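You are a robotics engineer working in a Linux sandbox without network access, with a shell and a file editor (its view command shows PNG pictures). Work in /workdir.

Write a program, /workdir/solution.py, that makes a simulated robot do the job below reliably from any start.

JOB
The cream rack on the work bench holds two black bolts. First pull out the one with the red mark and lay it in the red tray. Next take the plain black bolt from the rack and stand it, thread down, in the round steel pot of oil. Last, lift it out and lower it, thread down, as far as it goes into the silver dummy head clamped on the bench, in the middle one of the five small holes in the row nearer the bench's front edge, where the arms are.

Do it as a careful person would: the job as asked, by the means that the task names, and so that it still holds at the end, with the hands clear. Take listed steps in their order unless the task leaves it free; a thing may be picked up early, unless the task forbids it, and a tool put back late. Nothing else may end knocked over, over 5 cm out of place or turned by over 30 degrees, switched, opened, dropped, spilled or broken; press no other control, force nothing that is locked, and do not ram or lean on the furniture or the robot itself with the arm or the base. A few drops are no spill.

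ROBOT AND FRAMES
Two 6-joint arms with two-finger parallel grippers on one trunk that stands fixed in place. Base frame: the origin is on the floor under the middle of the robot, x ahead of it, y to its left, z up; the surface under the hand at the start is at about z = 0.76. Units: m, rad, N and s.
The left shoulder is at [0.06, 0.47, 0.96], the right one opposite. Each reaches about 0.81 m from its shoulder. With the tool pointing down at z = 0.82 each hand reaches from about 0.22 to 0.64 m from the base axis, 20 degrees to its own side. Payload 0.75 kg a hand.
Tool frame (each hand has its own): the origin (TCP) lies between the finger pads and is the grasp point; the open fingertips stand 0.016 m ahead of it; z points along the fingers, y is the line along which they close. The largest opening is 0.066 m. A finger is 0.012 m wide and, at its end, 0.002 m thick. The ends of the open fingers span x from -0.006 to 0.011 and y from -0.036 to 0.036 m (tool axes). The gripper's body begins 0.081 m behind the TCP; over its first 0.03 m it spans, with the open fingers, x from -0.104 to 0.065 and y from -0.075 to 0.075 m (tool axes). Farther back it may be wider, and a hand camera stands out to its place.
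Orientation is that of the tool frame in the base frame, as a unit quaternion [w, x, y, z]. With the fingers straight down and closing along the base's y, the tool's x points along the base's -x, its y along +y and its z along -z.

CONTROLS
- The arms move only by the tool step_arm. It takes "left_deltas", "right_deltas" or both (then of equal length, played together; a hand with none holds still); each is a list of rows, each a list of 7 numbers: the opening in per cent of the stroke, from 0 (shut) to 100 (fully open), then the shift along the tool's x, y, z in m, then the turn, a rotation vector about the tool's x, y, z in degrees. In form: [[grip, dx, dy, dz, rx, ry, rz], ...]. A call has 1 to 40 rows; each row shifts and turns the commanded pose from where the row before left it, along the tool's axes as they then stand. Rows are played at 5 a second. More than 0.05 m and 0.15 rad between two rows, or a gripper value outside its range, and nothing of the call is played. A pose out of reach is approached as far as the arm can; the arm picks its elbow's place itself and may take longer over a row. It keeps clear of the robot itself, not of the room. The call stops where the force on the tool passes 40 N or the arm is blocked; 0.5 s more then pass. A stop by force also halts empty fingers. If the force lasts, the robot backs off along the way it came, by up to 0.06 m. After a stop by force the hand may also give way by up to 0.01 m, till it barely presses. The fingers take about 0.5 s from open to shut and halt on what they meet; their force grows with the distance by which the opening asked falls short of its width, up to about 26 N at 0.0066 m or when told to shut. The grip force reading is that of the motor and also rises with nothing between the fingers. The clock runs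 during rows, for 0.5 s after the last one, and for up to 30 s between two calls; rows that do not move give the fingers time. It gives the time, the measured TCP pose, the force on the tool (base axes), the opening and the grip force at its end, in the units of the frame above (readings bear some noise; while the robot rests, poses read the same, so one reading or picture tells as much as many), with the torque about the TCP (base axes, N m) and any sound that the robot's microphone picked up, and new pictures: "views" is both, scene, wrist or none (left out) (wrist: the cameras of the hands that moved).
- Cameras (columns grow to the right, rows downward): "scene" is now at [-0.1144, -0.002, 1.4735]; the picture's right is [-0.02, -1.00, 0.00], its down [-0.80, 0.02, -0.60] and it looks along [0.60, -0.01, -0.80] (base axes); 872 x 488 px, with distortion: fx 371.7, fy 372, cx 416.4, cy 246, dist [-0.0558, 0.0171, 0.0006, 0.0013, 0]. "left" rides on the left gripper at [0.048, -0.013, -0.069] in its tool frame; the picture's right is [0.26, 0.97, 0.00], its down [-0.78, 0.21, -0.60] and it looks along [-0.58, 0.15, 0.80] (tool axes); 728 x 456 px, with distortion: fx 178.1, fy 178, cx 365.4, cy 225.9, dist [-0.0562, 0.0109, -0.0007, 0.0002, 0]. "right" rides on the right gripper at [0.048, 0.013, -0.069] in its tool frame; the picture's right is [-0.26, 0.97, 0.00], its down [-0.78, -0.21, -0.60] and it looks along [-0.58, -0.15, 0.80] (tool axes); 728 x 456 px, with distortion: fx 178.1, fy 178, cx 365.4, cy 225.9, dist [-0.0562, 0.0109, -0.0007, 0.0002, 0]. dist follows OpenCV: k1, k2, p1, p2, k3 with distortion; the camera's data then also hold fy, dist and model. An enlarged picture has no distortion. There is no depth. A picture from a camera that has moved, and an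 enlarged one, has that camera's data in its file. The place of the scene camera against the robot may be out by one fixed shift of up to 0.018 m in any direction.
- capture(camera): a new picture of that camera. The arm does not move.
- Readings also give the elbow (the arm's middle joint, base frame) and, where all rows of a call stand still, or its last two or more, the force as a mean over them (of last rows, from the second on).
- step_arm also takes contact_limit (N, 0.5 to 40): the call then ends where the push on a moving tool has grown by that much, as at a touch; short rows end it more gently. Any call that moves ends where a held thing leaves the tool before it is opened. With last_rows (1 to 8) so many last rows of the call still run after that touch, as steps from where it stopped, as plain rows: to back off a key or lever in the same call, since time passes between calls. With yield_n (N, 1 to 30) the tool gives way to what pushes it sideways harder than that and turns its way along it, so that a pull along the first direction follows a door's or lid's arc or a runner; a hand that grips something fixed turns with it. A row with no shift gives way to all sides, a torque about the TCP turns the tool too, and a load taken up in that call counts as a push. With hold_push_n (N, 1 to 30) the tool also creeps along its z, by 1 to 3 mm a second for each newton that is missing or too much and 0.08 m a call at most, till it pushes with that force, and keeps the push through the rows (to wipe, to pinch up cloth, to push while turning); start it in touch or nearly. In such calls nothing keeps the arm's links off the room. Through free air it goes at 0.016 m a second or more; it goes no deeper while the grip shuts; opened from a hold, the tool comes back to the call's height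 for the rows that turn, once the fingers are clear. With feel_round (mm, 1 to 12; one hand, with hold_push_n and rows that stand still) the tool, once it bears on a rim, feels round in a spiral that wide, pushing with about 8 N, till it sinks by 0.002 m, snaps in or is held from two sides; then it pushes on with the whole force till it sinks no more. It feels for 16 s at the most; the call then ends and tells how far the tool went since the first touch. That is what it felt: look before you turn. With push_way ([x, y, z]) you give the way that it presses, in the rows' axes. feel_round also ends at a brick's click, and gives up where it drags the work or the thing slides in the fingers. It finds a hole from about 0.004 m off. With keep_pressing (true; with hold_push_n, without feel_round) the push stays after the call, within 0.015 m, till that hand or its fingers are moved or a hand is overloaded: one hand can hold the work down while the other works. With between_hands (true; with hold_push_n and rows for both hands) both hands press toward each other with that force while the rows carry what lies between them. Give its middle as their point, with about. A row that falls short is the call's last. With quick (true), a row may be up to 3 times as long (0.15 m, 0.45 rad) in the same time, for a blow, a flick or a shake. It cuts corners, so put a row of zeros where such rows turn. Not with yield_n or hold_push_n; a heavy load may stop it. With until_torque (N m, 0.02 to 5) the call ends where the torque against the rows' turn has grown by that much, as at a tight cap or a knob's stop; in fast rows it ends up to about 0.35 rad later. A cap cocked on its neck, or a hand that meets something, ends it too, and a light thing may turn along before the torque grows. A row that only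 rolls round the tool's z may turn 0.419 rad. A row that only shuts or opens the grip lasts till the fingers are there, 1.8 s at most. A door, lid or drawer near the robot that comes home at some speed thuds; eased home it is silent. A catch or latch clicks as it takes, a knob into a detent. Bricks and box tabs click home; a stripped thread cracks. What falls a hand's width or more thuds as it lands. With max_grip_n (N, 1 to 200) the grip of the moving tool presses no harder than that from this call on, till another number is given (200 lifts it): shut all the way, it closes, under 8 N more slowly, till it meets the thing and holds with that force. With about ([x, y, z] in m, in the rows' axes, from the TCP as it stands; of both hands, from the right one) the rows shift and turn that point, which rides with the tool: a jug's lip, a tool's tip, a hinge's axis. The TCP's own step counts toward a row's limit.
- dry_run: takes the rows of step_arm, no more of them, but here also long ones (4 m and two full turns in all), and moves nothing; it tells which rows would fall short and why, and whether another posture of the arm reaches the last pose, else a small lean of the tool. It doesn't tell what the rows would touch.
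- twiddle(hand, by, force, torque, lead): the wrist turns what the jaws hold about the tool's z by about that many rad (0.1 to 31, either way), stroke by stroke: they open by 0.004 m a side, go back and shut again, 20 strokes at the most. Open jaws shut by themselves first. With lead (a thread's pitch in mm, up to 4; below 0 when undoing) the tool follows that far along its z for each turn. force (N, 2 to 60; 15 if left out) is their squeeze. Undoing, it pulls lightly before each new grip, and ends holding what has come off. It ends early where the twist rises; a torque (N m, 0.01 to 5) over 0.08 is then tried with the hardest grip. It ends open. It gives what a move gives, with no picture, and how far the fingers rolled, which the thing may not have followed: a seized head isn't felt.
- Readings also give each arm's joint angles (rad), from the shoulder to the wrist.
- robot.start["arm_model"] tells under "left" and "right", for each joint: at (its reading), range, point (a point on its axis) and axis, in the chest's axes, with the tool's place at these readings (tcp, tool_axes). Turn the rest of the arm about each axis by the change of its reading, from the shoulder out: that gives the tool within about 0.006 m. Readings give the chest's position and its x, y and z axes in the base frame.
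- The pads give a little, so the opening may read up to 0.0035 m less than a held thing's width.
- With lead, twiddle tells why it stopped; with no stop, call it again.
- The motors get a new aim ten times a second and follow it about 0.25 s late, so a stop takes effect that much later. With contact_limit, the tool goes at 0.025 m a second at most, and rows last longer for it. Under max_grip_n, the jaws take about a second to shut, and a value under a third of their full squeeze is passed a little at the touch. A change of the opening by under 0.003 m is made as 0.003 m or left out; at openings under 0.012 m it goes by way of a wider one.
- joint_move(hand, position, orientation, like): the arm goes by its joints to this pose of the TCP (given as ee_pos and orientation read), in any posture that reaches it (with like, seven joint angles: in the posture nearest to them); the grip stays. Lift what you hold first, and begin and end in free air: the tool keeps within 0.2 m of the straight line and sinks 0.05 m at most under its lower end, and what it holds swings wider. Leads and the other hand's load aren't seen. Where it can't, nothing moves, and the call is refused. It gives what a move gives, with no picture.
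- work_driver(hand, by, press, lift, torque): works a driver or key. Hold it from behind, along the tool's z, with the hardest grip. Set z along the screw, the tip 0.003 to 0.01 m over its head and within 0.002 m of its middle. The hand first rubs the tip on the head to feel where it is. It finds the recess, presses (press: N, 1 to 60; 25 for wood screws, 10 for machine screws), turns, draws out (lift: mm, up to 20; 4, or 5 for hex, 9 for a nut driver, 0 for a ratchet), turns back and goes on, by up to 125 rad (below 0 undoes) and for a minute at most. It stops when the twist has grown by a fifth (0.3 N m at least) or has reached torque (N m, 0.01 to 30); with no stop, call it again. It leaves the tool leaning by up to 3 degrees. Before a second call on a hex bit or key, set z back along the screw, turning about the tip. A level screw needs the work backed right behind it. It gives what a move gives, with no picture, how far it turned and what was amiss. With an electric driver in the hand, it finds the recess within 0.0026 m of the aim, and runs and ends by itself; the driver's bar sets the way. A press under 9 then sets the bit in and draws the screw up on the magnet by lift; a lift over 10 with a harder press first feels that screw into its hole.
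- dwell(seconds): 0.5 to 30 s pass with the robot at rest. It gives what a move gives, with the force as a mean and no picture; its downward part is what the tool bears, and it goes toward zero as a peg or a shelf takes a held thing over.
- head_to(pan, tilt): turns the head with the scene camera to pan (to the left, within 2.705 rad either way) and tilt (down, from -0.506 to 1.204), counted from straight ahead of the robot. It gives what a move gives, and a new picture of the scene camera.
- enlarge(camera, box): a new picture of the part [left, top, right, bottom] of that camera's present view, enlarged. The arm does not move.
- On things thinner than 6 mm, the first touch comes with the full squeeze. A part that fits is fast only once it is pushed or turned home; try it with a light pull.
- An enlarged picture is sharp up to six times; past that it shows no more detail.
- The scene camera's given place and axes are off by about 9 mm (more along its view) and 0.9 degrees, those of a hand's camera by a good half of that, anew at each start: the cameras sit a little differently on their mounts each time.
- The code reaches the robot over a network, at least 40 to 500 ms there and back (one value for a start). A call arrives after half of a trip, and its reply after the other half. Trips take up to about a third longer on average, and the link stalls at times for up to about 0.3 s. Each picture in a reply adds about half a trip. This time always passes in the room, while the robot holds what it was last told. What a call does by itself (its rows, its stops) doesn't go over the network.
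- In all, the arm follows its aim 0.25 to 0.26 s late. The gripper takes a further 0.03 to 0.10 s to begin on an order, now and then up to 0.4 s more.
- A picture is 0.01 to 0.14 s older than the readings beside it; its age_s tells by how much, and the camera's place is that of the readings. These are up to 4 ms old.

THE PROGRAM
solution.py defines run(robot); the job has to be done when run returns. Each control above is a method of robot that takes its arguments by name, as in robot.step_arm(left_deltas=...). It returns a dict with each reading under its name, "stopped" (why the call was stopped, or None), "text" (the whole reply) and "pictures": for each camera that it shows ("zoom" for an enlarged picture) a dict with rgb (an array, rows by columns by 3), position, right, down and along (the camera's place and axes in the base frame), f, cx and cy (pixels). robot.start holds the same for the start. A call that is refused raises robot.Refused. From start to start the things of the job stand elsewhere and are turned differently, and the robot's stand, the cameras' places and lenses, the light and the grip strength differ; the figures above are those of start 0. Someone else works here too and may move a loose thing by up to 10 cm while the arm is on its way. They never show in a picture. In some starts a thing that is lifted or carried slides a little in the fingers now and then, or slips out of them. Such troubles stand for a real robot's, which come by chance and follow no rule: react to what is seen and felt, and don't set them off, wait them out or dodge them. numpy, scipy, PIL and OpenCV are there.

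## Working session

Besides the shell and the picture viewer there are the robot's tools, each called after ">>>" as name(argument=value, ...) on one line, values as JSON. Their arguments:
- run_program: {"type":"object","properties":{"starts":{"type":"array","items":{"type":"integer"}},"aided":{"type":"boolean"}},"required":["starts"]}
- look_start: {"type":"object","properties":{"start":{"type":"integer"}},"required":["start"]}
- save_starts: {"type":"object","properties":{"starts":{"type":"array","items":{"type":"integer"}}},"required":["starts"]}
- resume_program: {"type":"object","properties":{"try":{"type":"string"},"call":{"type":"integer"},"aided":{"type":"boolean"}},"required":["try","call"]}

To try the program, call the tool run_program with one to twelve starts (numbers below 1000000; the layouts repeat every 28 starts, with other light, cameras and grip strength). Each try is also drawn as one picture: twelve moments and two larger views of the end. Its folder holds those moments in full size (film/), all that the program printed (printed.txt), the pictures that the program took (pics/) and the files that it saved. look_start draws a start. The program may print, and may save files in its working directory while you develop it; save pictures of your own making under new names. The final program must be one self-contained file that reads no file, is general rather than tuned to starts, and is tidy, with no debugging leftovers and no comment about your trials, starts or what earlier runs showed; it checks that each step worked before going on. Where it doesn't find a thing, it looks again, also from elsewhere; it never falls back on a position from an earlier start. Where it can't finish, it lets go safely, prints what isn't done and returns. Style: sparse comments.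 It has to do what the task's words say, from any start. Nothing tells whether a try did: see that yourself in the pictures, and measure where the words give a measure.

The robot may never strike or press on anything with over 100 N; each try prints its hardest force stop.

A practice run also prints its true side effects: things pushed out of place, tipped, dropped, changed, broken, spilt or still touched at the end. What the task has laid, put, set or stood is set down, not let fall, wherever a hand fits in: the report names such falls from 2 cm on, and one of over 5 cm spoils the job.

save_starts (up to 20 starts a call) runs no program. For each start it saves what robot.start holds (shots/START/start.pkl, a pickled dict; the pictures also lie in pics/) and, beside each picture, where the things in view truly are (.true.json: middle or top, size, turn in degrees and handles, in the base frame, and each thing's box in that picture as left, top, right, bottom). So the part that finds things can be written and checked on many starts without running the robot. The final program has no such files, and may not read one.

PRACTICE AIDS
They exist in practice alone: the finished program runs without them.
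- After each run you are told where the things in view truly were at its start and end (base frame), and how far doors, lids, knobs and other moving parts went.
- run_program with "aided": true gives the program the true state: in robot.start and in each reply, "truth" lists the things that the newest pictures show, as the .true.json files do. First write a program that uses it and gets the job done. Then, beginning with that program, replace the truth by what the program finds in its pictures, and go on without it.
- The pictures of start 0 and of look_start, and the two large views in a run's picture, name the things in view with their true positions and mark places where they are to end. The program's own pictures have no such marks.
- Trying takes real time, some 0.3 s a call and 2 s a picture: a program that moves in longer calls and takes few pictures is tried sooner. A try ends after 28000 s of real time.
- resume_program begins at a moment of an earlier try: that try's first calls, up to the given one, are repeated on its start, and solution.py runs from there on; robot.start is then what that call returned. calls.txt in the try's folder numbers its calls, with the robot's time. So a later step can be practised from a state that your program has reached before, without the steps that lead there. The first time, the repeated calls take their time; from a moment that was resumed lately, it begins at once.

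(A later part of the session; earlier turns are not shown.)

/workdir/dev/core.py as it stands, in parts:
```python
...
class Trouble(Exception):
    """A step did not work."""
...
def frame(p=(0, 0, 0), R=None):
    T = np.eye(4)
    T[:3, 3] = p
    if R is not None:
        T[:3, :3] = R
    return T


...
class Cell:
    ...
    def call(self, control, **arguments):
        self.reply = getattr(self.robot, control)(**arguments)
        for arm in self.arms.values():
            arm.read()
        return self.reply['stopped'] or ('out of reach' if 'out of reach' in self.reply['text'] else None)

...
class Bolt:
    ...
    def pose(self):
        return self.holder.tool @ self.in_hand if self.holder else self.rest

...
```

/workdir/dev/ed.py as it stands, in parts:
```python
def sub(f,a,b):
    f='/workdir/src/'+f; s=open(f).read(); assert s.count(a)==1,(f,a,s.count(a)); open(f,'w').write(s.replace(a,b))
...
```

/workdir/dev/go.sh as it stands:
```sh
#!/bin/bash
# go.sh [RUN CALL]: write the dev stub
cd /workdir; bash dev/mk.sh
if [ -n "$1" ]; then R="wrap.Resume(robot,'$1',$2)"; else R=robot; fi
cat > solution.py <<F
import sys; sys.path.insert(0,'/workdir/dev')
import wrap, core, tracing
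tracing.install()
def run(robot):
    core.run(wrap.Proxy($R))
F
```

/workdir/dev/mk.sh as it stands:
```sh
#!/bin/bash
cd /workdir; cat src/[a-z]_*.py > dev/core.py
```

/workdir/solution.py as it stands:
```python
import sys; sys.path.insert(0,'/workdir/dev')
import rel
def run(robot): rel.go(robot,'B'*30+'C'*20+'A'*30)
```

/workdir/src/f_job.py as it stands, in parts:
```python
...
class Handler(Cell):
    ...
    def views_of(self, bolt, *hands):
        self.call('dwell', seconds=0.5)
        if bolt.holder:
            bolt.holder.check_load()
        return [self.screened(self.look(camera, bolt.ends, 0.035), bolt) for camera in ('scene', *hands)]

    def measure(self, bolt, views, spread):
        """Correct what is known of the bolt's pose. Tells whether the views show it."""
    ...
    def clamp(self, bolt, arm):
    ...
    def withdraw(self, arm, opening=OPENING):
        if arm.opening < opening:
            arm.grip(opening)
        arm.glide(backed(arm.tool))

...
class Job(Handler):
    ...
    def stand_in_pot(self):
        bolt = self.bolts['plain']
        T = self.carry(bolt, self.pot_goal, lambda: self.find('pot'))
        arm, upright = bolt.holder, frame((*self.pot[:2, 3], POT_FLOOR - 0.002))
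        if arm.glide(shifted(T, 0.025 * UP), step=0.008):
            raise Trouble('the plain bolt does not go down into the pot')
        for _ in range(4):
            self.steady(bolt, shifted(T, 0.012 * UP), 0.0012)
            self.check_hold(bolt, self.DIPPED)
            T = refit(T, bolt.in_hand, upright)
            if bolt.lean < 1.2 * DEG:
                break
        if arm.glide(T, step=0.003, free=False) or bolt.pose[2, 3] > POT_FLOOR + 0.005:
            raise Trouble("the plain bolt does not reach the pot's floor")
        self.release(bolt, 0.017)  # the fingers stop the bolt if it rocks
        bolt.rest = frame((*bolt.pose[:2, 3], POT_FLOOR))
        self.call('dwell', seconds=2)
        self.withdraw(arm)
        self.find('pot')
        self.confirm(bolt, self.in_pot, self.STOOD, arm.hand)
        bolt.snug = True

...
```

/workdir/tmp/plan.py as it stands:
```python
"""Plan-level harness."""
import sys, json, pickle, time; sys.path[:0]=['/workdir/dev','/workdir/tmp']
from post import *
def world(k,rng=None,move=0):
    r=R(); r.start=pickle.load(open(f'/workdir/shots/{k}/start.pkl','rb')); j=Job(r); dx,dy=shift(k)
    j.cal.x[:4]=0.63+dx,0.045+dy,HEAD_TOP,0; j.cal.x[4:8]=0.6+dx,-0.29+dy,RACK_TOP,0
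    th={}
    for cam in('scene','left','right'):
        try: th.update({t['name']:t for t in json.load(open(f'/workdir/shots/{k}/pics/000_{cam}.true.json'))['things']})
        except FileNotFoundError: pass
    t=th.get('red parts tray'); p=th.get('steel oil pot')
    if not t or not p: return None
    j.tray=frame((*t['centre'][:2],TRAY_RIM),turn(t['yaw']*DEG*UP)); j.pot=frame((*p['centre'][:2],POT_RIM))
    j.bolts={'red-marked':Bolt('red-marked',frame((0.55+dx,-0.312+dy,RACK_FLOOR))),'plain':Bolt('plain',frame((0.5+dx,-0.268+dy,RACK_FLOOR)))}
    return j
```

```bash
cd /workdir; cat src/a_kin.py; cat dev/wrap.py dev/tracing.py dev/ed.py
```

```text
"""Put the red-marked bolt in the tray, oil the plain bolt and set it in the dummy head.

The arms and cameras are calibrated on the hole patterns of the head and the rack.
All places are in the frame that this gives: the base frame with the bench at BENCH.
"""
import contextlib
import functools
import itertools
from collections import namedtuple

import cv2
import numpy as np
from scipy.ndimage import map_coordinates
from scipy.optimize import least_squares
from scipy.spatial.transform import Rotation
from scipy.special import expit

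UP = np.array([0.0, 0.0, 1.0])
DEG = np.pi / 180

# Sizes of the things, in m.
BENCH = 0.76
BENCH_MIDDLE, BENCH_HALF = np.array([0.5, 0.1, BENCH]), np.array([0.34, 0.7, 0.2])
HEAD_TOP, RACK_TOP = BENCH + 0.114, BENCH + 0.06
RACK_FLOOR = BENCH + 0.006
HOLE_DEPTH = 0.102
BOLT_LENGTH, SHANK_LENGTH, THREAD_LENGTH = 0.142, 0.129, 0.04
BOLT_ENDS = np.outer((0, BOLT_LENGTH), UP)
POT_RIM, POT_FLOOR, POT_RADIUS = BENCH + 0.06, BENCH + 0.004, 0.039
OIL_LEVEL, OIL_RADIUS = BENCH + 0.008, 0.036
TRAY_RIM, TRAY_FLOOR, TRAY_HALF, TRAY_DRAFT = BENCH + 0.04, BENCH + 0.004, np.array([0.085, 0.055]), 0.04
# Holes as x, y, z and radius, from the middle of the top face.
HOLES = {
    'head': np.array([(0, 0.096 * k, 0, 0.0265) for k in (-1.5, -0.5, 0.5, 1.5)]
                     + [(x, 0.096 * k, -0.001, 0.0057) for x in (-0.0477, 0.0477) for k in range(-2, 3)]),
    'rack': np.array([(0.05 * k, y, 0, 0.0063) for k in range(-2, 3) for y in (-0.022, 0.022)]),
}

# The robot. Joint angles are kept with the right arm's signs and without the fixed third joint.
HANDS = ('right', 'left')
OTHER = {'right': 'left', 'left': 'right'}
SHOULDER = {'right': np.array([0.06, -0.47, 0.96]), 'left': np.array([0.06, 0.47, 0.96])}
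SIGN = {'right': np.ones(6), 'left': np.array([-1, 1, 1, -1, 1, -1.0])}
ELBOW_OFFSET, UPPER_ARM, FOREARM, HAND_LENGTH = 0.05955, 0.3, 0.3, 0.1998
LOWEST = np.array([-2.3, -1.75, 0.62, -2.99, -1.77, -2.99])
HIGHEST = np.array([2.3, 1.19, 3.05, 2.99, 2.14, 2.99])
STROKE = 0.066


class Trouble(Exception):
    """A step did not work."""


# ---------------------------------------------------------------- geometry

def unit(v):
    v = np.asarray(v, float)
    return v / np.linalg.norm(v, axis=-1, keepdims=True)


def turn(vector):
    return cv2.Rodrigues(np.array(vector, float))[0]


def rotvec(R):
    return Rotation.from_matrix(R).as_rotvec()


def frame(p=(0, 0, 0), R=None):
    T = np.eye(4)
    T[:3, 3] = p
    if R is not None:
        T[:3, :3] = R
    return T


def inverse(T):
    return frame(-T[:3, :3].T @ T[:3, 3], T[:3, :3].T)


def apply(T, points):
    return np.asarray(points) @ T[:3, :3].T + T[:3, 3]


def nudge(six):
    return frame(six[:3], turn(six[3:]))


def gap(A, B):
    """Shift and turn from pose A to pose B, in A's axes."""
    D = inverse(A) @ B
    return np.r_[D[:3, 3], rotvec(D[:3, :3])]


def shifted(T, v):
    return frame(T[:3, 3] + v, T[:3, :3])


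def between(A, B, part):
    return A @ nudge(gap(A, B) * part)


def flat(azimuth):
    azimuth = np.asarray(azimuth, float)
    return np.stack([np.cos(azimuth), np.sin(azimuth), 0 * azimuth], -1)


def bearing(hand, p):
    return np.arctan2(p[1] - SHOULDER[hand][1], p[0] - SHOULDER[hand][0])


def pointing(p, azimuth, pitch, roll=0.0):
    """Tool pose whose fingers point along the azimuth and down by the pitch."""
    return frame(p, turn(azimuth * UP) @ turn([0, np.pi / 2 + pitch, 0]) @ turn(roll * UP))


def along(p, axis):
    return pointing(p, np.arctan2(axis[1], axis[0]), -np.arcsin(axis[2]))


def slopes(function, x, step=1e-5):
    y = function(x)
    return np.column_stack([(function(x + step * e) - y) / step for e in np.eye(len(x))])


# ---------------------------------------------------------------- kinematics

def links(hand, q, extra=(0, 0, 0)):
    """Frames of the upper arm (at the shoulder), the forearm (at the elbow) and the tool."""
    upper = frame(SHOULDER[hand], turn([0, 0, q[0]]) @ turn([0, q[1], 0]))
    fore = upper @ frame([ELBOW_OFFSET, 0, UPPER_ARM + extra[0]], turn([0, q[2], 0]))
    wrist = turn([0, 0, q[3]]) @ turn([0, q[4], 0]) @ turn([0, 0, q[5]])
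    tool = fore @ frame((FOREARM + extra[1]) * UP + (HAND_LENGTH + extra[2]) * wrist[:, 2], wrist)
    return upper, fore, tool


def forward(hand, q):
    return links(hand, q)[2]


def gravity_load(hand, q):
    """Rough torque of the arm's own weight about each joint."""
    upper, fore, tool = links(hand, q)
    wrist = apply(fore, FOREARM * UP)
    masses = [(1, 0.8, apply(upper, 0.2 * UP)), (2, 0.8, apply(fore, 0.19 * UP)), (5, 0.75, apply(tool, -0.11 * UP))]
    axes = [UP, upper[:3, 1], upper[:3, 1], fore[:3, 2], fore[:3, :3] @ [-np.sin(q[3]), np.cos(q[3]), 0], tool[:3, 2]]
    pivots = [upper[:3, 3], upper[:3, 3], fore[:3, 3], wrist, wrist, wrist]
    load = np.zeros(6)
    for j, (axis, pivot) in enumerate(zip(axes, pivots)):
        lever = sum(mass * (centre - pivot) for last, mass, centre in masses if last >= j)
        load[j] = 9.81 * (axis[1] * lever[0] - axis[0] * lever[1])
    return load


def postures(hand, T, margin=0.08):
    """The elbow-up joint angles, that far within the joints' ranges, that put the tool at T."""
    w = T[:3, 3] - HAND_LENGTH * T[:3, 2] - SHOULDER[hand]
    span, upper = np.linalg.norm(w), np.hypot(ELBOW_OFFSET, UPPER_ARM)
    if not 0.05 < span < upper + FOREARM:
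        return []
    bend = np.arctan2(ELBOW_OFFSET, UPPER_ARM)
    shoulder = np.arccos(w[2] / span) - np.arccos((upper ** 2 + span ** 2 - FOREARM ** 2) / (2 * upper * span)) - bend
    elbow = np.arccos((span ** 2 - upper ** 2 - FOREARM ** 2) / (2 * upper * FOREARM)) + bend
    waist = np.arctan2(w[1], w[0])
    R = (turn([0, 0, waist]) @ turn([0, shoulder + elbow, 0])).T @ T[:3, :3]
    found = []
    for s in (1, -1):
        q = np.array([waist, shoulder, elbow, np.arctan2(s * R[1, 2], s * R[0, 2]),
                      s * np.arccos(np.clip(R[2, 2], -1, 1)), np.arctan2(s * R[2, 1], -s * R[2, 0])])
        if (q > LOWEST + margin).all() and (q < HIGHEST - margin).all():
            found.append(q)
    return found


def posture_near(hand, T, q, margin=0.08):
    return min(postures(hand, T, margin), key=lambda c: np.abs(c - q).sum(), default=None)


# ---------------------------------------------------------------- clearance

def box(T, low, high):
    low, high = np.array(low, float), np.array(high, float)
    return T @ frame((low + high) / 2), (high - low) / 2


def lattice(low, high, spacing):
    counts = np.ceil((np.array(high) - low) / spacing).astype(int) + 1
    return np.array(list(itertools.product(*map(np.linspace, low, high, counts))))


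# Sections through a finger: z, least x, greatest x, thickness.
FINGER = np.array([(17, -3, 8, 1), (5, -8, 10, 7), (-8, -13, 13, 13), (-21, -18, 16, 19), (-35, -23, 19, 25),
                   (-50, -29, 27, 28), (-61, -26, 25, 28), (-72, -22, 22, 28)]) / 1000
ARM_PARTS = (((-0.03, -0.035, 0.06), (0.09, 0.035, 0.33)), ((-0.035, -0.04, -0.03), (0.035, 0.04, 0.32)))
FOREARM_POINTS = lattice(*ARM_PARTS[1], 0.045)


def palm_parts(hand):
    side = 0.013 if hand == 'right' else -0.013
    return [((-0.026, -0.077, -0.102), (0.022, 0.077, -0.071)),
            ((-0.117, -0.03, -0.14), (-0.03, 0.03, -0.093)),
            ((0.022, side - 0.013, -0.09), (0.066, side + 0.013, -0.074)),
            ((0.044, side - 0.013, -0.074), (0.056, side + 0.013, -0.066)),
            ((-0.04, -0.035, -0.2), (0.033, 0.035, -0.102))]


def hand_boxes(hand, T, width):
    parts = palm_parts(hand)
    sections = np.vstack([np.linspace(FINGER[0], FINGER[3], 8), FINGER[4:]])
    for pair in zip(sections, sections[1:]):
        (far, back, _, _), (near, _, front, thick) = np.min(pair, 0), np.max(pair, 0)
        parts += [((back, width / 2, far), (front, width / 2 + thick, near)),
                  ((back, -width / 2 - thick, far), (front, -width / 2, near))]
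    return [box(T, *part) for part in parts]


def arm_boxes(hand, frames, width):
    return [box(T, *part) for T, part in zip(frames, ARM_PARTS)] + hand_boxes(hand, frames[2], width)


@functools.cache
def hand_points(hand, millimetres):
    half = millimetres / 2000
    fingers = [lattice((back, half, z), (front, half + thick, z), 0.015) for z, back, front, thick in FINGER]
    palm = [lattice(*part, 0.02) for part in palm_parts(hand)]
    return np.vstack([*fingers, *(f * [1, -1, 1] for f in fingers), *palm])


def arm_points(hand, frames, width):
    return np.vstack([apply(frames[2], hand_points(hand, round(1000 * width))), apply(frames[1], FOREARM_POINTS)])


def clearance(points, boxes):
    """Least distance of the points from the boxes; below zero inside."""
    least = 1.0
    middle = points.mean(0)
    radius = np.linalg.norm(points - middle, axis=1).max()
    for T, half in boxes:
        if np.linalg.norm(np.maximum(np.abs((middle - T[:3, 3]) @ T[:3, :3]) - half, 0)) > radius + min(least, 0.05):
            continue
        d = np.abs((points - T[:3, 3]) @ T[:3, :3]) - half
        least = min(least, (np.linalg.norm(np.maximum(d, 0), axis=1) + np.minimum(d.max(1), 0)).min())
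    return least


import sys, pickle, time, numpy as np
class Proxy:
    def __init__(s, robot):
        s._r=robot; s.start=robot.start; s.Refused=robot.Refused; s.n=0
        s.f=open('calls.pkl','wb'); pickle.dump(robot.start,s.f); s.last=robot.start
    def __getattr__(s,name):
        def call(**k):
            try: r=getattr(s._r,name)(**k)
            except s.Refused as e:
                pickle.dump((name,k,('refused',str(e))),s.f); s.f.flush(); log('REFUSED',name,e); raise
            s.n+=1; pickle.dump((name,k,r),s.f); s.f.flush(); s.last=r
            if r.get('stopped'): log('STOP #%d'%s.n,name,r['stopped'])
            return r
        return call
_log=None
def log(*a):
    global _log
    if _log is None: _log=open('log.txt','w',buffering=1)
    print(*a,file=_log)
np.set_printoptions(suppress=True,linewidth=200,precision=4)
def load(run):
    f=open(f'/workdir/runs/{run}/calls.pkl','rb'); out=[]
    try:
        while True: out.append(pickle.load(f))
    except EOFError: pass
    return out[0],out[1:]
class Replay:
    class Refused(Exception): pass
    def __init__(s,run):
        s.start,s.calls=load(run); s.n=0
    def __getattr__(s,name):
        def call(**k):
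            n,kk,r=s.calls[s.n]
            assert n==name,(s.n,n,name)
            if isinstance(r,tuple): s.calls.pop(s.n); raise s.Refused(r[1])
            s.n+=1; s.last=r
            return r
        return call

class Resume:
    """Replays the first n calls of a run, then goes on live."""
    def __init__(s,robot,run,n):
        s.rep=Replay(run); s.start=s.rep.start; s.Refused=s.rep.Refused=robot.Refused; s.robot=robot; s.upto=n
    def __getattr__(s,name):
        return getattr(s.rep if s.rep.n<s.upto else s.robot,name)
def deg(x): return (np.asarray(x)*180/np.pi).round(1)
def mm(x): return (np.asarray(x)*1000).round(1)

class Dropper(Proxy):
    """Dev only: opens the holding hand for a moment during a carry, as a slip would."""
    part=None
    def step_arm(s,**k):
        key=next(x for x in k if x.endswith('_deltas')); rows=k[key]
        if s.part is not None:
            i=max(0,min(int(s.part*len(rows)),len(rows)-4)); s.part=None
            k=dict(k); k[key]=[[45 if i<=n<i+3 else 0,*r[1:]] for n,r in enumerate(rows)]
            log('DROP at call',s.n+1,key,i,len(rows))
        return Proxy.__getattr__(s,'step_arm')(**k)
"""Dev only: logs what the job does, against the truth where there is one."""
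import core, wrap, traceback, time
from core import *
from wrap import log, mm, deg
def grip_height(g): return inverse(g)[2,3]
def truth(c,b):
    t=getattr(c,'_truth',{}).get('red-marked reject bolt' if b.name.startswith('red') else 'head bolt')
    return '' if not t else 'truth(#%d) %s tilt %s'%(t[0],mm(t[1]['centre']),t[1]['tilt'])
def hook(cls,name,after,before=None):
    f=getattr(cls,name)
    def g(self,*a,**k):
        if before: before(self,*a,**k)
        r=f(self,*a,**k)
        if after: after(self,r,*a,**k)
        return r
    setattr(cls,name,g)
def N(c): return '#%d'%c.robot.n
def bs(b): return '%s centre %s tilt %s'%(b.name,mm(apply(b.pose,0.071*UP)),str(deg(np.arccos(np.clip(b.pose[2,2],-1,1))))+' '+str(deg(b.pose[:2,2])))+(' grip h %s slant %s ahead %s y %s'%(mm(grip_height(b.in_hand)),deg(np.arcsin(-b.in_hand[2,2])),mm(apply(b.in_hand,grip_height(b.in_hand)*UP)[2]),mm(b.in_hand[1,3])) if b.holder else '')
def install(M=core):
    def seen(c,r,*a,**k):
        c.__dict__.setdefault('_truth',{}).update({x['name']:(c.robot.n,x) for x in c.robot.last.get('truth',[])})
    hook(M.Cell,'look',seen)
    def mv(tag):
        def f(a,r,T,*x,**k):
            s=''
            if a.held: s='tip miss %s'%mm(apply(a.tool,a.held.in_hand[:3,3])-apply(T,a.held.in_hand[:3,3]))
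            log(N(a.cell),'  ',tag,a.hand,mm(a.tool[:3,3]),'miss',mm(a.tool[:3,3]-T[:3,3]),deg(rotvec(a.tool[:3,:3]@T[:3,:3].T)),s,'F',np.round(a.cell.reply[a.hand+'_contact_force']),r or '')
        return f
    hook(M.Arm,'glide',mv('glide')); hook(M.Arm,'ease',mv('ease'))
    hook(M.Arm,'grip',lambda a,r,o,**k:log(N(a.cell),'  grip',a.hand,o,'->',a.width))
    hook(M.Cell,'travel',lambda c,r,a,q:log(N(c),'  travel',a.hand,deg(a.q).round(),mm(a.tool[:3,3]).round()))
    hook(M.Cell,'learn',lambda c,r,v:log(N(c),'  learn',v.camera,r) if not r or c.bolts else None)
    hook(M.Handler,'measure',lambda c,r,b,*a,**k:log(N(c),'measure',r,np.round(M.measure_bolt.last,1),bs(b),truth(c,b)))
    def dump(c,bolt,views,spread):
        import pickle,copy
        vs=[copy.copy(v) for v in views]
        for v in vs: v.__dict__.pop('tones',None)
        t=getattr(c,'_truth',{}).get('red-marked reject bolt' if bolt.name.startswith('red') else 'head bolt')
        with open('probs.pkl','ab') as f: pickle.dump(dict(n=c.robot.n,views=vs,prior=bolt.pose,held=bool(bolt.holder),spread=spread,truth=t),f)
    hook(M.Handler,'measure',None,dump)
    hook(M.Handler,'seize',lambda c,r,b,s:log(N(c),'seized',bs(b)),lambda c,b,s:log(N(c),'seize',s.hand,'cost %.1f'%s.cost,'h',mm(grip_height(s.in_hand)),'slant',deg(np.arcsin(-s.in_hand[2,2])),'az',deg(np.arctan2(s.tool[1,2],s.tool[0,2])),deg(s.q).round()))
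    hook(M.Job,'find',lambda c,r,n:log(N(c),'found',n,mm(getattr(c,n)[:2,3]),deg(np.arctan2(getattr(c,n)[1,0],getattr(c,n)[0,0])),[(x[0],x[1]['centre'],x[1]['yaw']) for k,x in c._truth.items() if k in ('red parts tray','steel oil pot') and n in k]))
    hook(M.Job,'find_bolts',lambda c,r:log(N(c),'bolts',[bs(b) for b in c.bolts.values()],'places',c.cal.x[:8]))
    for n in ('hand_over','pick_up','lay_in_tray','stand_in_pot','set_in_head'):
        hook(M.Job,n,None,lambda c,*a,n=n:log(N(c),'==',n,'t',c.reply['t']))
    fr=M.fit_fallen
    def g(views,*a):
        r=fr(views,*a); log('  fit_fallen',[v.camera for v in views],np.round(M.fit_fallen.last,1),None if r is None else mm(apply(r,BOLT_ENDS)).round().tolist()); return r
    M.fit_fallen=g
    hook(M.Handler,'search',lambda c,r,b:log(N(c),'searched',bs(b),truth(c,b)),lambda c,b:log(N(c),'== search',bs(b)))
    br=M.band_redness
    def f(*a): r=br(*a); log('redness',round(float(r),2)); return r
    M.band_redness=f
    init=M.Trouble.__init__
    def tr(self,*a): init(self,*a); log('TROUBLE',*a) if 'out of reach' not in a[0] else None
    M.Trouble.__init__=tr
def drops(step,part,M=core):
    todo=[step]
    for n in ('lay_in_tray','stand_in_pot','set_in_head'):
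        hook(M.Job,n,None,lambda c,*a,n=n:setattr(c,'_step',n))
    def arm(c,a,q):
        if a.held and todo and c._step==step: todo.pop(); c.robot.part=part
    hook(M.Cell,'travel',None,arm)
def sub(f,a,b):
    f='/workdir/src/'+f; s=open(f).read(); assert s.count(a)==1,(f,a,s.count(a)); open(f,'w').write(s.replace(a,b))
def cut(f,a,b,new):
    f='/workdir/src/'+f; s=open(f).read(); assert s.count(a)==1,(f,a,s.count(a)); i=s.index(a); j=s.index(b,i+1) if b else len(s); open(f,'w').write(s[:i]+new+s[j:])
```

```bash
cd /workdir; bash dev/mk.sh; cd tmp; (OMP_NUM_THREADS=1 timeout 560 python t_flow.py '[(k,1,0) for k in range(28)]' > flow_out.txt 2>&1 &) ; cat t_flow.py
```

```text
"""Walk through the plan without a robot."""
from plan import *
from multiprocessing import Pool
def gname(g): 
    T=inverse(g); s=np.arcsin(-T[2,2]); ah=-(T[:2,3]@T[:2,2])/np.cos(s)**2
    return '%.0f/%.0f/%.0f'%(1000*(T[2,3]-ah*np.sin(s)),deg(s),1000*ah)
class Stop(Exception): pass
def flow(a):
    k,seed,move=a; rng=np.random.default_rng([k,seed]); j=world(k); out=[]
    for arm in j.arms.values(): arm.q=parking(arm.hand)
    if move:
        for _ in range(100):
            tray,pot=j.tray,j.pot; d=np.r_[flat(rng.uniform(0,7))[:2]*rng.uniform(0.04,0.1),0]
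            if seed%2: pot=shifted(pot,d)
            else: tray=shifted(tray,d)
            P=apply(tray,lattice((-.085,-.055,-0.02),(.085,.055,-0.02),0.02)); Q=apply(pot,0.04*flat(np.arange(12)*np.pi/6)-0.02*UP)
            if clearance(np.vstack([P,Q]),j.fixtures()[1:])>0.01 and np.linalg.norm(P[:,None]-Q,axis=2).min()>0.03: j.tray,j.pot=tray,pot; break
    def seize(bolt,st):
        arm=j.arms[st.hand]; old=bolt.holder
        if old: bolt.let_go()
        d=rng.normal(0,1,3)*[0.001,0.0015,DEG]*(seed>0)
        bolt.in_hand=frame((d[0],0,0))@st.in_hand@frame(0.07*UP)@frame(d[1]*UP,turn([0,d[2],0]))@frame(-0.07*UP); bolt.holder,arm.held=arm,bolt; arm.q=st.q; arm.width=0.009
        out.append('%s%s %s(%.0f)'%('>' if old else '',st.hand[0].upper(),gname(st.in_hand),st.cost))
    j.seize=seize; j.check_hold=lambda *a:None; j.withdraw=lambda *a:None
    def go(arm,T,q): arm.q=j.cal.joints_for(arm.hand,T,q)
    j.go=go; j.park=lambda arm:setattr(arm,'q',parking(arm.hand))
    def lower(bolt,T): go(bolt.holder,T,bolt.holder.q); bolt.let_go(); bolt.rest=settled(bolt.rest,bolt.rest[:3,3]+UP,j.furniture(0)); out.append('ASIDE')
    j.lower=lower
    for arm in j.arms.values(): arm.glide=lambda *a,**k:None; arm.grip=lambda *a:None
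    t=time.process_time()
    try:
        for name,goal in (('red-marked',j.tray_goal),('plain',j.pot_goal),('plain',j.hole_goal)):
            b=j.bolts[name]; T=j.carry(b,goal,lambda:None); b.holder.q=j.cal.joints_for(b.holder.hand,T,b.holder.q); b.let_go(); out.append('|')
    except Trouble as e: out.append('TROUBLE %s'%e)
    return '%2d %d %s %3.0fs  %s'%(k,seed,mm(j.pot[:2,3]).round(),time.process_time()-t,' '.join(out))
if __name__=='__main__':
    for r in Pool(2).imap(flow,eval(sys.argv[1])): print(r,flush=True)
```

```bash
cd /workdir; cat src/b_see.py; cat dev/rel.py
```

```text
# ---------------------------------------------------------------- finding things

def fit_patch(view, colour, level, outline, guesses, least_area):
    """Fit an outline to each patch of a colour on the bench. Gives the parameters of the best fit, or None.

    The outline gives, for parameters and rays, how far outside the thing each ray passes.
    """
    scale = view.scale(view.on_level([view.centre], level))[0]
    step = max(1, int(0.0015 * scale))
    bridge = int(0.02 * scale / step)
    rows, columns = np.mgrid[:colour.shape[0]:step, :colour.shape[1]:step]
    pixels = np.stack([columns, rows], -1)
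    rays = view.rays(pixels).reshape(*rows.shape, 3)
    points = view.on_level(pixels, level).reshape(rays.shape)
    seen = view.sees(points) & (np.abs(points - BENCH_MIDDLE) < BENCH_HALF).all(-1)
    coloured = cv2.morphologyEx(colour[::step, ::step].astype(np.uint8), cv2.MORPH_OPEN, np.ones((3, 3))) * seen
    count, labels = cv2.connectedComponents(cv2.dilate(coloured, np.ones((bridge, bridge), np.uint8)))
    labels *= coloured
    best, found = 0.7, None
    for label in range(1, count):
        inside = points[labels == label]
        area = len(inside) * (step / view.scale(inside[0])) ** 2
        if area < least_area:
            continue
        patch = cv2.fillConvexPoly(np.zeros(rows.shape), cv2.convexHull(pixels[labels == label] // step), 1)
        middle = inside.mean(0)
        near = seen & (np.linalg.norm(points - middle, axis=-1) < np.linalg.norm(inside - middle, axis=1).max() + 0.05)
        for guess in guesses(middle):
            for softness in (0.006, 0.0015):
                guess = least_squares(lambda v: expit(-outline(v, rays[near]) / softness) - patch[near], guess,
                                      x_scale='jac', max_nfev=20).x
            drawn, shown = outline(guess, rays[near]) < 0, patch[near] > 0
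            overlap = (drawn & shown).sum() / (drawn | shown).sum()
            if overlap > best and shown.sum() > 0.4 * (outline(guess, rays.reshape(-1, 3)) < 0).sum():
                best, found = overlap, guess
    return found


def crossing(view, rays, z):
    return view.eye[:2] + rays[:, :2] * (z - view.eye[2]) / np.minimum(rays[:, 2:], -0.02)


def find_tray(view):
    """The frame in the middle of the red tray's rim."""
    def outline(v, rays):
        spin = turn(v[2] * UP)[:2, :2]
        levels = [np.abs((crossing(view, rays, z) - v[:2]) @ spin) - TRAY_HALF + TRAY_DRAFT * (TRAY_RIM - z)
                  for z in np.linspace(BENCH, TRAY_RIM, 6)]
        return np.max(levels, axis=2).min(0)

    red, green, blue = view.tones.transpose(2, 0, 1)
    found = fit_patch(view, red - np.maximum(green, blue) > 0.35, BENCH + 0.02, outline,
                      lambda p: [(*p[:2], yaw * DEG) for yaw in (0, 60, 120)], 0.006)
    return None if found is None else frame((*found[:2], TRAY_RIM), turn(found[2] * UP))


def find_pot(view):
    """The frame in the middle of the pot's rim, from the part of the oil that shows inside it."""
    def outline(v, rays):
        return np.max([np.linalg.norm(crossing(view, rays, z) - v, axis=1) - radius
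                       for z, radius in ((OIL_LEVEL, OIL_RADIUS), (POT_RIM, POT_RADIUS))], axis=0)

    red, green, blue = view.tones.transpose(2, 0, 1)
    oil = (np.minimum(red, green) - blue > 0.2) & (green > -1) | (view.rgb[..., :2].min(2) > 245)
    found = fit_patch(view, oil, OIL_LEVEL + 0.01, outline,
                      lambda p: [crossing(view, unit([p - view.eye]), (OIL_LEVEL + POT_RIM) / 2)[0]], 0.0004)
    return None if found is None else frame((*found, POT_RIM))


# Places along a bolt at which its outline is tested, and its radius there.
STATIONS = np.r_[np.linspace(0.005, 0.122, 19), 0.131, 0.137]
GIRTH = np.interp(STATIONS, [0.038, 0.04, 0.108, 0.114, 0.128, 0.131, 0.134], [48, 44, 44, 48, 48, 93, 80]) / 1e4


def bolt_evidence(view, tips, axes, slack, by_length=False):
    """For each supposed bolt, how well the picture shows its outline, and how much of that is in sight.

    By length, a foreshortened bolt counts for less, as is fair where the axes differ widely.
    """
    middles = tips[:, None] + STATIONS[:, None] * axes[:, None]
    pixels = view.project(middles)
    slack = max(slack, 1.2 / np.median(view.scale(middles[:100, 10])))
    spokes = view.project(middles + 0.001 * unit(np.cross(axes, tips - view.eye))[:, None]) - pixels
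    inner, outer = (1000 * r[:, None] * spokes for r in (np.maximum(GIRTH - 1.3 * slack, 0), GIRTH + slack))
    sides = [view.step(pixels + s * inner, pixels + s * outer, STATIONS) for s in (-1, 1)]
    seen = view.sees(middles, pixels)
    steel = np.where(STATIONS > SHANK_LENGTH, 1, pick(view.steel, pixels))
    blank = expit((pick(view.tones, pixels)[..., 0] + 0.5) / 0.1) * np.exp(-(np.maximum(*sides) / 0.15) ** 2)
    edges = 0.4 * np.maximum(*sides) + 0.6 * np.minimum(*sides)
    evidence = ((steel * edges - 0.7 * np.maximum(blank, 0.5 - steel)) * seen).sum(1)
    sight = seen.sum(1)
    for end, way, radius in ((0, -1, 0.0037), (BOLT_LENGTH, 1, 0.0078)):
        point = tips + end * axes
        cosine = np.abs((unit(point - view.eye) * axes).sum(1, keepdims=True))
        stretch = way * axes / np.sqrt(np.maximum(1 - cosine ** 2, 0.04))
        inside, outside = (view.project(point + (radius * cosine + k * slack) * stretch)[:, None] for k in (-1.5, 1.5))
        seen = 2 * view.sees(point)
        evidence, sight = evidence + seen * view.step(inside, outside, np.array([end]))[:, 0], sight + seen
    sine = np.linalg.norm(np.cross(axes, unit(middles[:, 10] - view.eye)), axis=1)
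    weight = np.minimum(2 * sine, 1) * (1.4 * sine if by_length else np.minimum(2 * sine, 1))
    return weight * evidence, weight * sight


def fit_bolt(views, supposed, guesses, by_length=False):
    """Breed the guesses, in m, till they fit the pictures. Gives the best tip and axis, and the evidence for them.

    Supposed turns guesses into tips, axes and how unlikely they are.
    """
    random, first = np.random.default_rng(0), guesses
    for slack in np.maximum(np.geomspace(0.003, 0.0003, 30), 0.0007):
        tips, axes, odds = supposed(guesses)
        evidence, sight = np.sum([np.hstack([bolt_evidence(view, tips[k:k + 20000], axes[k:k + 20000], slack, by_length)
                                             for k in range(0, len(tips), 20000)]) for view in views], axis=0)
        best = np.argsort(odds + 0.15 * sight - evidence)[:100]
        a, b, c = guesses[best][random.integers(100, size=(3, 1500))]
        stride, jitter = random.uniform(0, 1, (2, 1500, 1)) ** 2
        young = a + stride * (b - c) + 2 * jitter * random.normal(0, slack, a.shape)
        young = np.where(random.uniform(size=a.shape) < 0.06, random.choice(first, len(a)), young)
        guesses = np.vstack([guesses[best], young])
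    best = best[:30]
    return tips[best].mean(0), unit(axes[best].mean(0)), evidence[best].mean(), sight[best].mean()


def measure_bolt(views, prior, spread):
    """The frame of a bolt that is near the prior one, or None.

    The spread is that of the shift of its middle, in its own axes, and of its two leans.
    """
    lever = BOLT_LENGTH / 2
    spread = np.array(spread) * [1, 1, 1, lever, lever]

    def supposed(d):
        axes = unit(np.c_[d[:, 3:], np.full(len(d), lever)])
        odds = np.log1p((d / spread) ** 2 / 3).sum(1)
        return apply(prior, d[:, :3] + lever * (UP - axes)), axes @ prior[:3, :3].T, odds

    tip, axis, evidence, sight = fit_bolt(views, supposed, spread * np.random.default_rng(0).standard_t(4, (40000, 5)))
    measure_bolt.last = evidence, sight
    if evidence < max(3.5, 0.3 * sight):
        return None
    y = unit(prior[:3, 1] - axis * (prior[:3, 1] @ axis))
    return frame(tip, np.column_stack([np.cross(y, axis), y, axis]))


def fit_fallen(views, supposed, guesses):
    tip, axis, evidence, sight = fit_bolt(views, supposed, guesses, by_length=True)
    fit_fallen.last = evidence, sight
    if evidence < max(3.5 * len(views), 0.3 * sight):
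        return None
    return along(tip, axis)


def fit_leaning(views, pot):
    """The frame of a bolt that leans on the pot's rim, thread down, or None."""
    def supposed(guesses):
        tips, rim = guesses[:, :3], (POT_RADIUS - 0.001) * unit(guesses[:, 3:])
        axes = unit(np.c_[rim, np.zeros(len(rim))] - tips)
        axes = unit(np.c_[rim, np.zeros(len(rim))] + 0.0044 * unit(UP - axes * axes[:, 2:]) - tips)
        room = np.c_[POT_RADIUS - 0.005 - np.hypot(*tips.T[:2]), tips[:, 2] + POT_RIM - POT_FLOOR - 0.002] / 0.002
        return apply(pot, tips), axes, room.min(1) ** 2 + 0.3 * np.log1p(room ** 2).sum(1)

    random, count = np.random.default_rng(0), 60000
    tips = (POT_RADIUS - 0.005) * flat(random.uniform(0, 2 * np.pi, count))
    tips *= np.minimum(random.uniform(0, 4, (count, 1)), 1)
    tips[:, 2] = POT_FLOOR - POT_RIM + 0.002 + np.maximum(random.uniform(-0.08, 0.04, count), 0)
    return fit_fallen(views, supposed, np.c_[tips, POT_RADIUS * flat(random.uniform(0, 2 * np.pi, count))[:, :2]])


def floor_under(points, boxes):
    floor = np.full(len(points), BENCH)
    for T, half in boxes:
        top = T[2, 3] + half[2]
        over = (np.abs((points - T[:3, 3]) @ T[:3, :2]) < half[:2]).all(1) & (points[:, 2] > top - 0.01)
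        floor = np.where(over, np.maximum(floor, top), floor)
    return floor


def settled(pose, eye, boxes):
    """The frame of a bolt that nearly lies flat, moved along the rays from the eye till it does."""
    ends = apply(pose, BOLT_ENDS)
    levels = floor_under(ends.mean(0, keepdims=True), boxes) + (0.0047, 0.0095)
    if np.abs(ends[:, 2] - levels).max() > 0.011:
        return pose
    tip, head = eye + (ends - eye) * ((levels - eye[2]) / (ends[:, 2] - eye[2]))[:, None]
    return along((tip + head - BOLT_LENGTH * unit(head - tip)) / 2, unit(head - tip))


def fit_resting(views, guesses, boxes):
    """The frame of a bolt that rests on the boxes, or None. Each guess holds its two ends."""
    def supposed(ends):
        tips, heads = ends[:, :3], ends[:, 3:]
        axes = unit(heads - tips)
        lower = np.where(axes[:, 2:] > 0, tips, heads)
        odds = np.log1p(((lower[:, 2] - floor_under(lower, boxes) - 0.005) / 0.005) ** 2)
        odds += np.clip(4 * axes[:, 2], 0, 0.5) + np.clip(-4 * axes[:, 2], 0, 1.2)
        odds += ((np.linalg.norm(heads - tips, axis=1) - BOLT_LENGTH) / 0.01) ** 2
        odds += 10 * (np.abs(lower - BENCH_MIDDLE) > BENCH_HALF).any(1)
        return (tips + heads - BOLT_LENGTH * axes) / 2, axes, odds

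    return fit_fallen(views, supposed, guesses)


def spot_bolt(view, boxes):
    """The frame of the most bolt-like dark bar in the view, or None. Its distance is a guess."""
    random, count = np.random.default_rng(0), 200000
    width = int(0.02 * view.scale(view.on_level([view.centre], BENCH))[0])
    darkness = cv2.morphologyEx(view.tones[..., 0], cv2.MORPH_BLACKHAT, np.ones((width, width)))
    rows, columns = np.nonzero(darkness * view.steel > 0.25)
    rays = view.rays(np.c_[columns, rows])
    ground = view.eye + rays * (ray_lengths(view.eye, rays, boxes)[:, None] - 0.005)
    shown = np.flatnonzero(view.sees(ground) & (np.abs(ground - BENCH_MIDDLE) < BENCH_HALF).all(1))
    if len(shown) < 0.3 * width ** 2:
        return None
    chosen = random.choice(shown, count)
    rise = random.uniform(0, np.pi / 2, (count, 1)) * (random.uniform(size=(count, 1)) < 0.6)
    ways = np.cos(rise) * flat(random.uniform(0, 2 * np.pi, count)) + np.sin(rise) * UP
    part = random.uniform(0, BOLT_LENGTH, (count, 1)) * ways
    height = np.where(random.uniform(size=count) < 0.6, BENCH + 0.005, ground[chosen, 2]) + part[:, 2]
    lower = view.eye + rays[chosen] * ((height - view.eye[2]) / rays[chosen, 2])[:, None] - part
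    upper = lower + BOLT_LENGTH * ways
    guesses = np.where(random.uniform(size=(count, 1)) < 0.6, np.c_[lower, upper], np.c_[upper, lower])
    return fit_resting([view], guesses, boxes)


def triangulate_bolt(views, eye, ends, boxes):
    """The frame of a bolt whose ends, either way round, lie about on the rays from the eye through these."""
    random = np.random.default_rng(0)
    rays = unit(ends - eye)
    guesses = eye + rays * (BENCH + 0.2 * random.uniform(size=(300000, 2, 1)) ** 3 - eye[2]) / rays[:, 2:]
    guesses += random.normal(0, 0.002, guesses.shape)
    guesses += random.normal(0, 0.01, (len(guesses), 2, 1)) * unit(ends[1] - ends[0])
    guesses = guesses[np.abs(np.linalg.norm(guesses[:, 1] - guesses[:, 0], axis=1) - BOLT_LENGTH) < 0.005][:30000]
    return fit_resting(views, np.vstack([guesses, guesses[:, ::-1]]).reshape(-1, 6), boxes)


def band_redness(view, pose):
    """How red the side of the bolt's head is."""
    ring = 0.0075 * flat(np.linspace(0, 2 * np.pi, 48))
    band = apply(pose, ring[:, None] + np.linspace(0.133, 0.139, 4)[:, None] * UP)
    facing = (band - apply(pose, 0.136 * UP)) @ unit(view.eye - pose[:3, 3]) > 0
    red, green, blue = pick(view.tones, view.project(band))[facing].T
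    return np.percentile(red - np.maximum(green, blue), 70)


import numpy as np
from scipy.spatial.transform import Rotation
H='right'
def go(robot,plan):
    w,x,y,z=robot.start[H+'_orientation']; up=Rotation.from_quat([x,y,z,w]).as_matrix()[2]
    def rows(r,**k): return robot.step_arm(views='none',**{H+'_deltas':r},**k)
    def grip(o,n=3,**k): return rows([[100*o/0.066,0,0,0,0,0,0]]*n,**k)
    def state():
        t=next(x for x in robot.capture(camera=H)['truth'] if x['name']=='head bolt')
        return np.array(t['centre']),t['tilt']
    V={'A':lambda:grip(0.017),
       'B':lambda:(grip(0,max_grip_n=3),grip(0.017)),
       'C':lambda:(robot.dwell(seconds=1),grip(0.017)),
       'D':lambda:(grip(0,max_grip_n=3),grip(0.0125),grip(0.017))}
    out=[]
    for v in plan:
        V[v](); c,t=state(); out.append('%s%d'%(v,t))
        grip(0,max_grip_n=200)
        if t>3:
            c,t=state(); out.append('(closed %d)'%t)
            if t>1: break
        m=lambda d:[0,*(d*up).tolist(),0,0,0]
        rows([m(0.006),m(0.006),m(0),m(0)]+[m(-0.003)]*4+[m(0)])
    print(' '.join(out),c)
```

```bash
cd /workdir; sleep 200; cat tmp/flow_out.txt; ls runs | tail -12; sed -n 1,200p runs/040_start822/log.txt | cut -c1-220 | grep -n -i "pot\|TROUBLE\|grip \|seize " | head -40
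```

```text
 0 1 [ 335. -163.]  12s  R 108/35/4(5) | R 95/35/2(2) | L 108/35/4(4) |
 1 1 [ 358. -262.]  12s  R 108/35/4(5) | R 95/35/2(2) | R 110/22/7(10) |
 2 1 [ 343. -192.]  12s  R 95/35/2(9) | R 95/35/2(2) | L 108/35/4(5) |
 3 1 [ 292. -131.]  18s  R 108/35/4(13) >L 70/25/7(8) | R 95/35/2(2) | L 108/35/4(4) |
 4 1 [ 442. -117.]  10s  R 110/22/7(9) | R 95/35/2(2) | L 108/35/4(4) |
 5 1 [404.  -1.]  20s  R 108/35/4(13) >L 70/25/7(8) | R 95/35/2(2) | L 108/35/4(4) |
 6 1 [418.  36.]  17s  R 108/35/4(14) >L 64/30/3(8) | R 85/50/2(2) | L 108/35/4(4) |
 7 1 [400.  49.]  18s  R 108/35/4(13) >L 70/25/7(8) | R 85/50/2(2) | L 108/35/4(4) |
 8 1 [ 301. -235.]  10s  R 108/35/4(5) | R 95/35/2(2) | R 110/22/7(10) |
 9 1 [ 363. -210.]   7s  R 110/22/7(8) | R 95/35/2(2) | L 110/35/8(9) |
10 1 [ 420. -184.]  12s  R 108/35/4(7) | R 95/35/2(2) | R 110/22/7(10) |
11 1 [ 364. -100.]  11s  R 108/35/4(7) | R 95/35/2(2) | L 108/35/4(4) |
12 1 [ 306. -257.]  14s  R 108/35/4(13) >L 64/30/3(8) | R 95/35/2(2) | R 110/22/7(10) |
13 1 [298.  -4.]  21s  R 110/35/8(9) >L 70/25/7(8) | R 85/50/2(2) | L 108/35/4(4) |
14 1 [407. -51.]  11s  R 95/35/2(8) | R 95/35/2(2) | L 108/35/4(4) |
15 1 [ 305. -255.]  12s  R 108/35/4(14) >L 64/30/3(8) | R 95/35/2(2) | R 110/22/7(10) |
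16 1 [ 353. -111.]  12s  R 108/35/4(6) | R 95/35/2(2) | L 108/35/4(4) |
17 1 [307. -96.]  16s  R 108/35/4(14) >L 64/30/3(9) | R 95/35/2(2) | L 108/35/4(4) |
18 1 [ 353. -182.]  13s  R 108/35/4(6) | R 95/35/2(2) | L 108/35/4(5) |
19 1 [ 297. -182.]   8s  R 108/35/4(7) | R 95/35/2(2) | L 108/35/4(4) |
20 1 [ 377. -156.]  13s  R 108/35/4(6) | R 95/35/2(2) | L 108/35/4(4) |
21 1 [ 325. -186.]  11s  R 108/35/4(7) | R 95/35/2(2) | L 108/35/4(5) |
22 1 [ 394. -263.]  12s  R 108/35/4(14) >L 64/30/3(8) | R 95/35/2(2) | R 110/22/7(9) |
23 1 [ 390. -123.]  11s  R 108/35/4(7) | R 95/35/2(2) | L 108/35/4(4) |
24 1 [ 283. -151.]  13s  R 108/35/4(8) | R 95/35/2(2) | L 108/35/4(4) |
25 1 [ 402. -108.]  19s  R 108/35/4(13) >L 64/30/3(8) | R 95/35/2(2) | L 108/35/4(4) |
26 1 [ 435. -115.]  14s  R 108/35/4(7) | R 95/35/2(2) | L 108/35/4(4) |
27 1 [291. -56.]  12s  R 103/35/2(9) | R 95/35/2(2) | L 108/35/4(4) |
038_start925
039_start1131
039_start204
039_start513
039_start822
040_start1
040_start204
040_start513
040_start822
041_start822
042_start822
043_start822
23:#74 found pot [ 416.4 -184.9] 0.0 [(74, [0.42, -0.184, 0.79], 8.0)]
26:#74 seize right cost 6.9 h 110.3 slant 35.0 az 70.0 [   0.   30.  101.   72.   54. -119.]
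27:#75   grip right 0.028 -> 0.0282
32:#83   grip right 0 -> 0.0086
33:#83 seized red-marked centre [ 546.7 -312.5  837.1] tilt 0.5 [-0.4  0.2] grip h 110.8 slant 35.0 ahead 2.0 y 0.0
36:#90 measure True [24. 39.] red-marked centre [322.3  82.9 811.3] tilt 78.5 [  0.  -56.1] grip h 126.9 slant 40.5 ahead 8.3 y -0.2 truth(#90) [326.  81. 812.] tilt 79
39:#96 measure True [23.5 39. ] red-marked centre [323.   67.6 833.5] tilt 83.8 [ -0.4 -57. ] grip h 125.7 slant 40.6 ahead 8.2 y 0.0 truth(#96) [327.  66. 834.] tilt 84
44:#101   grip right 0.018 -> 0.0179
49:#107 == stand_in_pot t 220.3
51:#107 seize right cost 1.8 h 96.1 slant 35.0 az 50.0 [ 13.  21. 123. -69. -32.  42.]
52:#108   grip right 0.028 -> 0.0278
60:#120   grip right 0 -> 0.009
61:#120 seized plain centre [ 495.9 -268.1  837. ] tilt 0.2 [-0.2  0. ] grip h 96.0 slant 35.1 ahead 0.6 y 0.0
64:#126 measure True [19.4 34. ] plain centre [ 414.9 -184.1  922.9] tilt 0.6 [0.6 0.2] grip h 97.5 slant 34.8 ahead 1.6 y 0.2 truth(#126) [ 419. -184.  924.] tilt 0
65:#127 found pot [ 414.8 -186.1] 0.0 [(127, [0.42, -0.184, 0.79], 8.0)]
69:#133 measure True [13.2 31. ] plain centre [ 413.8 -186.3  846.4] tilt 0.8 [-0.6 -0.5] grip h 97.5 slant 35.7 ahead 0.8 y 0.1 truth(#133) [ 418. -186.  847.] tilt 0
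71:#135   grip right 0.017 -> 0.0166
72:#137   grip right 0.028 -> 0.0278
74:#139 found pot [ 414.4 -185.2] 0.0 [(139, [0.42, -0.185, 0.79], 7.0)]
76:TROUBLE the plain bolt does not show where it was let go
79:#146 found pot [ 414.8 -185.7] 0.0 [(146, [0.42, -0.185, 0.79], 7.0)]
82:#151   grip right 0.066 -> 0.0659
89:#157 seize right cost 9.2 h 114.6 slant 35.0 az -19.1 [ 54.  20. 120. 121. -45.   6.]
90:#158   grip right 0.028 -> 0.0278
98:#169   grip right 0 -> 0.0122
99:#169 seized plain centre [ 404.9 -206.3  810.2] tilt 51.9 [-19.2 -40.8] grip h 113.9 slant 35.3 ahead 4.8 y 0.0
103:#175 measure True [21.1 35. ] plain centre [360.6  57.2 953.7] tilt 4.6 [-1.8 -4.3] grip h 108.3 slant 40.3 ahead 0.3 y -2.5 truth(#175) [366.  56. 952.] tilt 6
104:#175 seize left cost 13.2 h 65.5 slant 30.0 az -99.3 [-36.  21. 105. -76.  54. 114.]
105:#176   grip left 0.028 -> 0.0282
107:#181 measure True [22.7 36. ] plain centre [360.   58.1 955.2] tilt 4.6 [-2.7 -3.7] grip h 109.4 slant 39.5 ahead 1.2 y -3.7 truth(#181) [365.  56. 955.] tilt 6
110:#184   grip left 0 -> 0.009
111:#185   grip right 0.028 -> 0.0282
112:#185 seized plain centre [359.9  57.7 956.3] tilt 4.8 [-3.1 -3.7] grip h 64.5 slant 30.0 ahead 1.4 y -0.0
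117:#193 measure True [18.4 28. ] plain centre [361.   58.4 950.1] tilt 2.1 [ 0.6 -2. ] grip h 64.8 slant 27.9 ahead 3.4 y 0.2 truth(#193) [367.  58. 950.] tilt 2
118:#193 seize right cost 8.6 h 114.6 slant 35.0 az 100.1 [ 48.  30.  76.  57.  50. -81.]
119:#194   grip right 0.028 -> 0.0282
121:#199 measure True [20.1 33. ] plain centre [361.3  57.6 952.4] tilt 2.0 [ 0.1 -2. ] grip h 63.7 slant 28.0 ahead 3.3 y 0.4 truth(#199) [367.  57. 951.] tilt 2
124:#202   grip right 0 -> 0.009
125:#203   grip left 0.028 -> 0.0278
126:#203 seized plain centre [361.6  57.6 952.8] tilt 1.9 [-0.1 -1.9] grip h 113.9 slant 35.1 ahead 4.9 y 0.0
```

```bash
cd /workdir; python - <<'E'
import sys; sys.path.insert(0,'dev')
from ed import *
sub('f_job.py',"""        bolt.rest = frame((*bolt.pose[:2, 3], POT_FLOOR))
        self.call('dwell', seconds=2)
        self.withdraw(arm)
""","""        bolt.rest, bolt.set_down = frame((*bolt.pose[:2, 3], POT_FLOOR)), False
        self.call('dwell', seconds=1.5)
        if self.measure(bolt, self.views_of(bolt, arm.hand), self.STOOD) and bolt.lean > 2 * DEG:
            self.clamp(bolt, arm)
            raise Trouble('the plain bolt leans on a finger')
        self.withdraw(arm)
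""")
E
bash dev/go.sh 040_start822 135; cat solution.py; sed -n 1,12p runs/041_start822/calls.txt; sed -n 130,137p runs/040_start822/calls.txt | cut -c1-200
```

```text
import sys; sys.path.insert(0,'/workdir/dev')
import wrap, core, tracing
tracing.install()
def run(robot):
    core.run(wrap.Proxy(wrap.Resume(robot,'040_start822',135)))
1 0.9 s joint_move
2 4.0 s step_arm
3 4.9 s joint_move
4 5.9 s joint_move
5 12.5 s step_arm
6 13.4 s joint_move
7 14.9 s head_to
8 15.3 s enlarge
9 15.7 s enlarge
10 16.3 s enlarge
11 21.4 s step_arm
12 22.4 s joint_move
130 273.2 s step_arm
131 274.4 s dwell
132 274.7 s enlarge
133 275.3 s capture
134 278.5 s step_arm
135 280.0 s step_arm
136 282.8 s dwell
137 284.3 s step_arm
```

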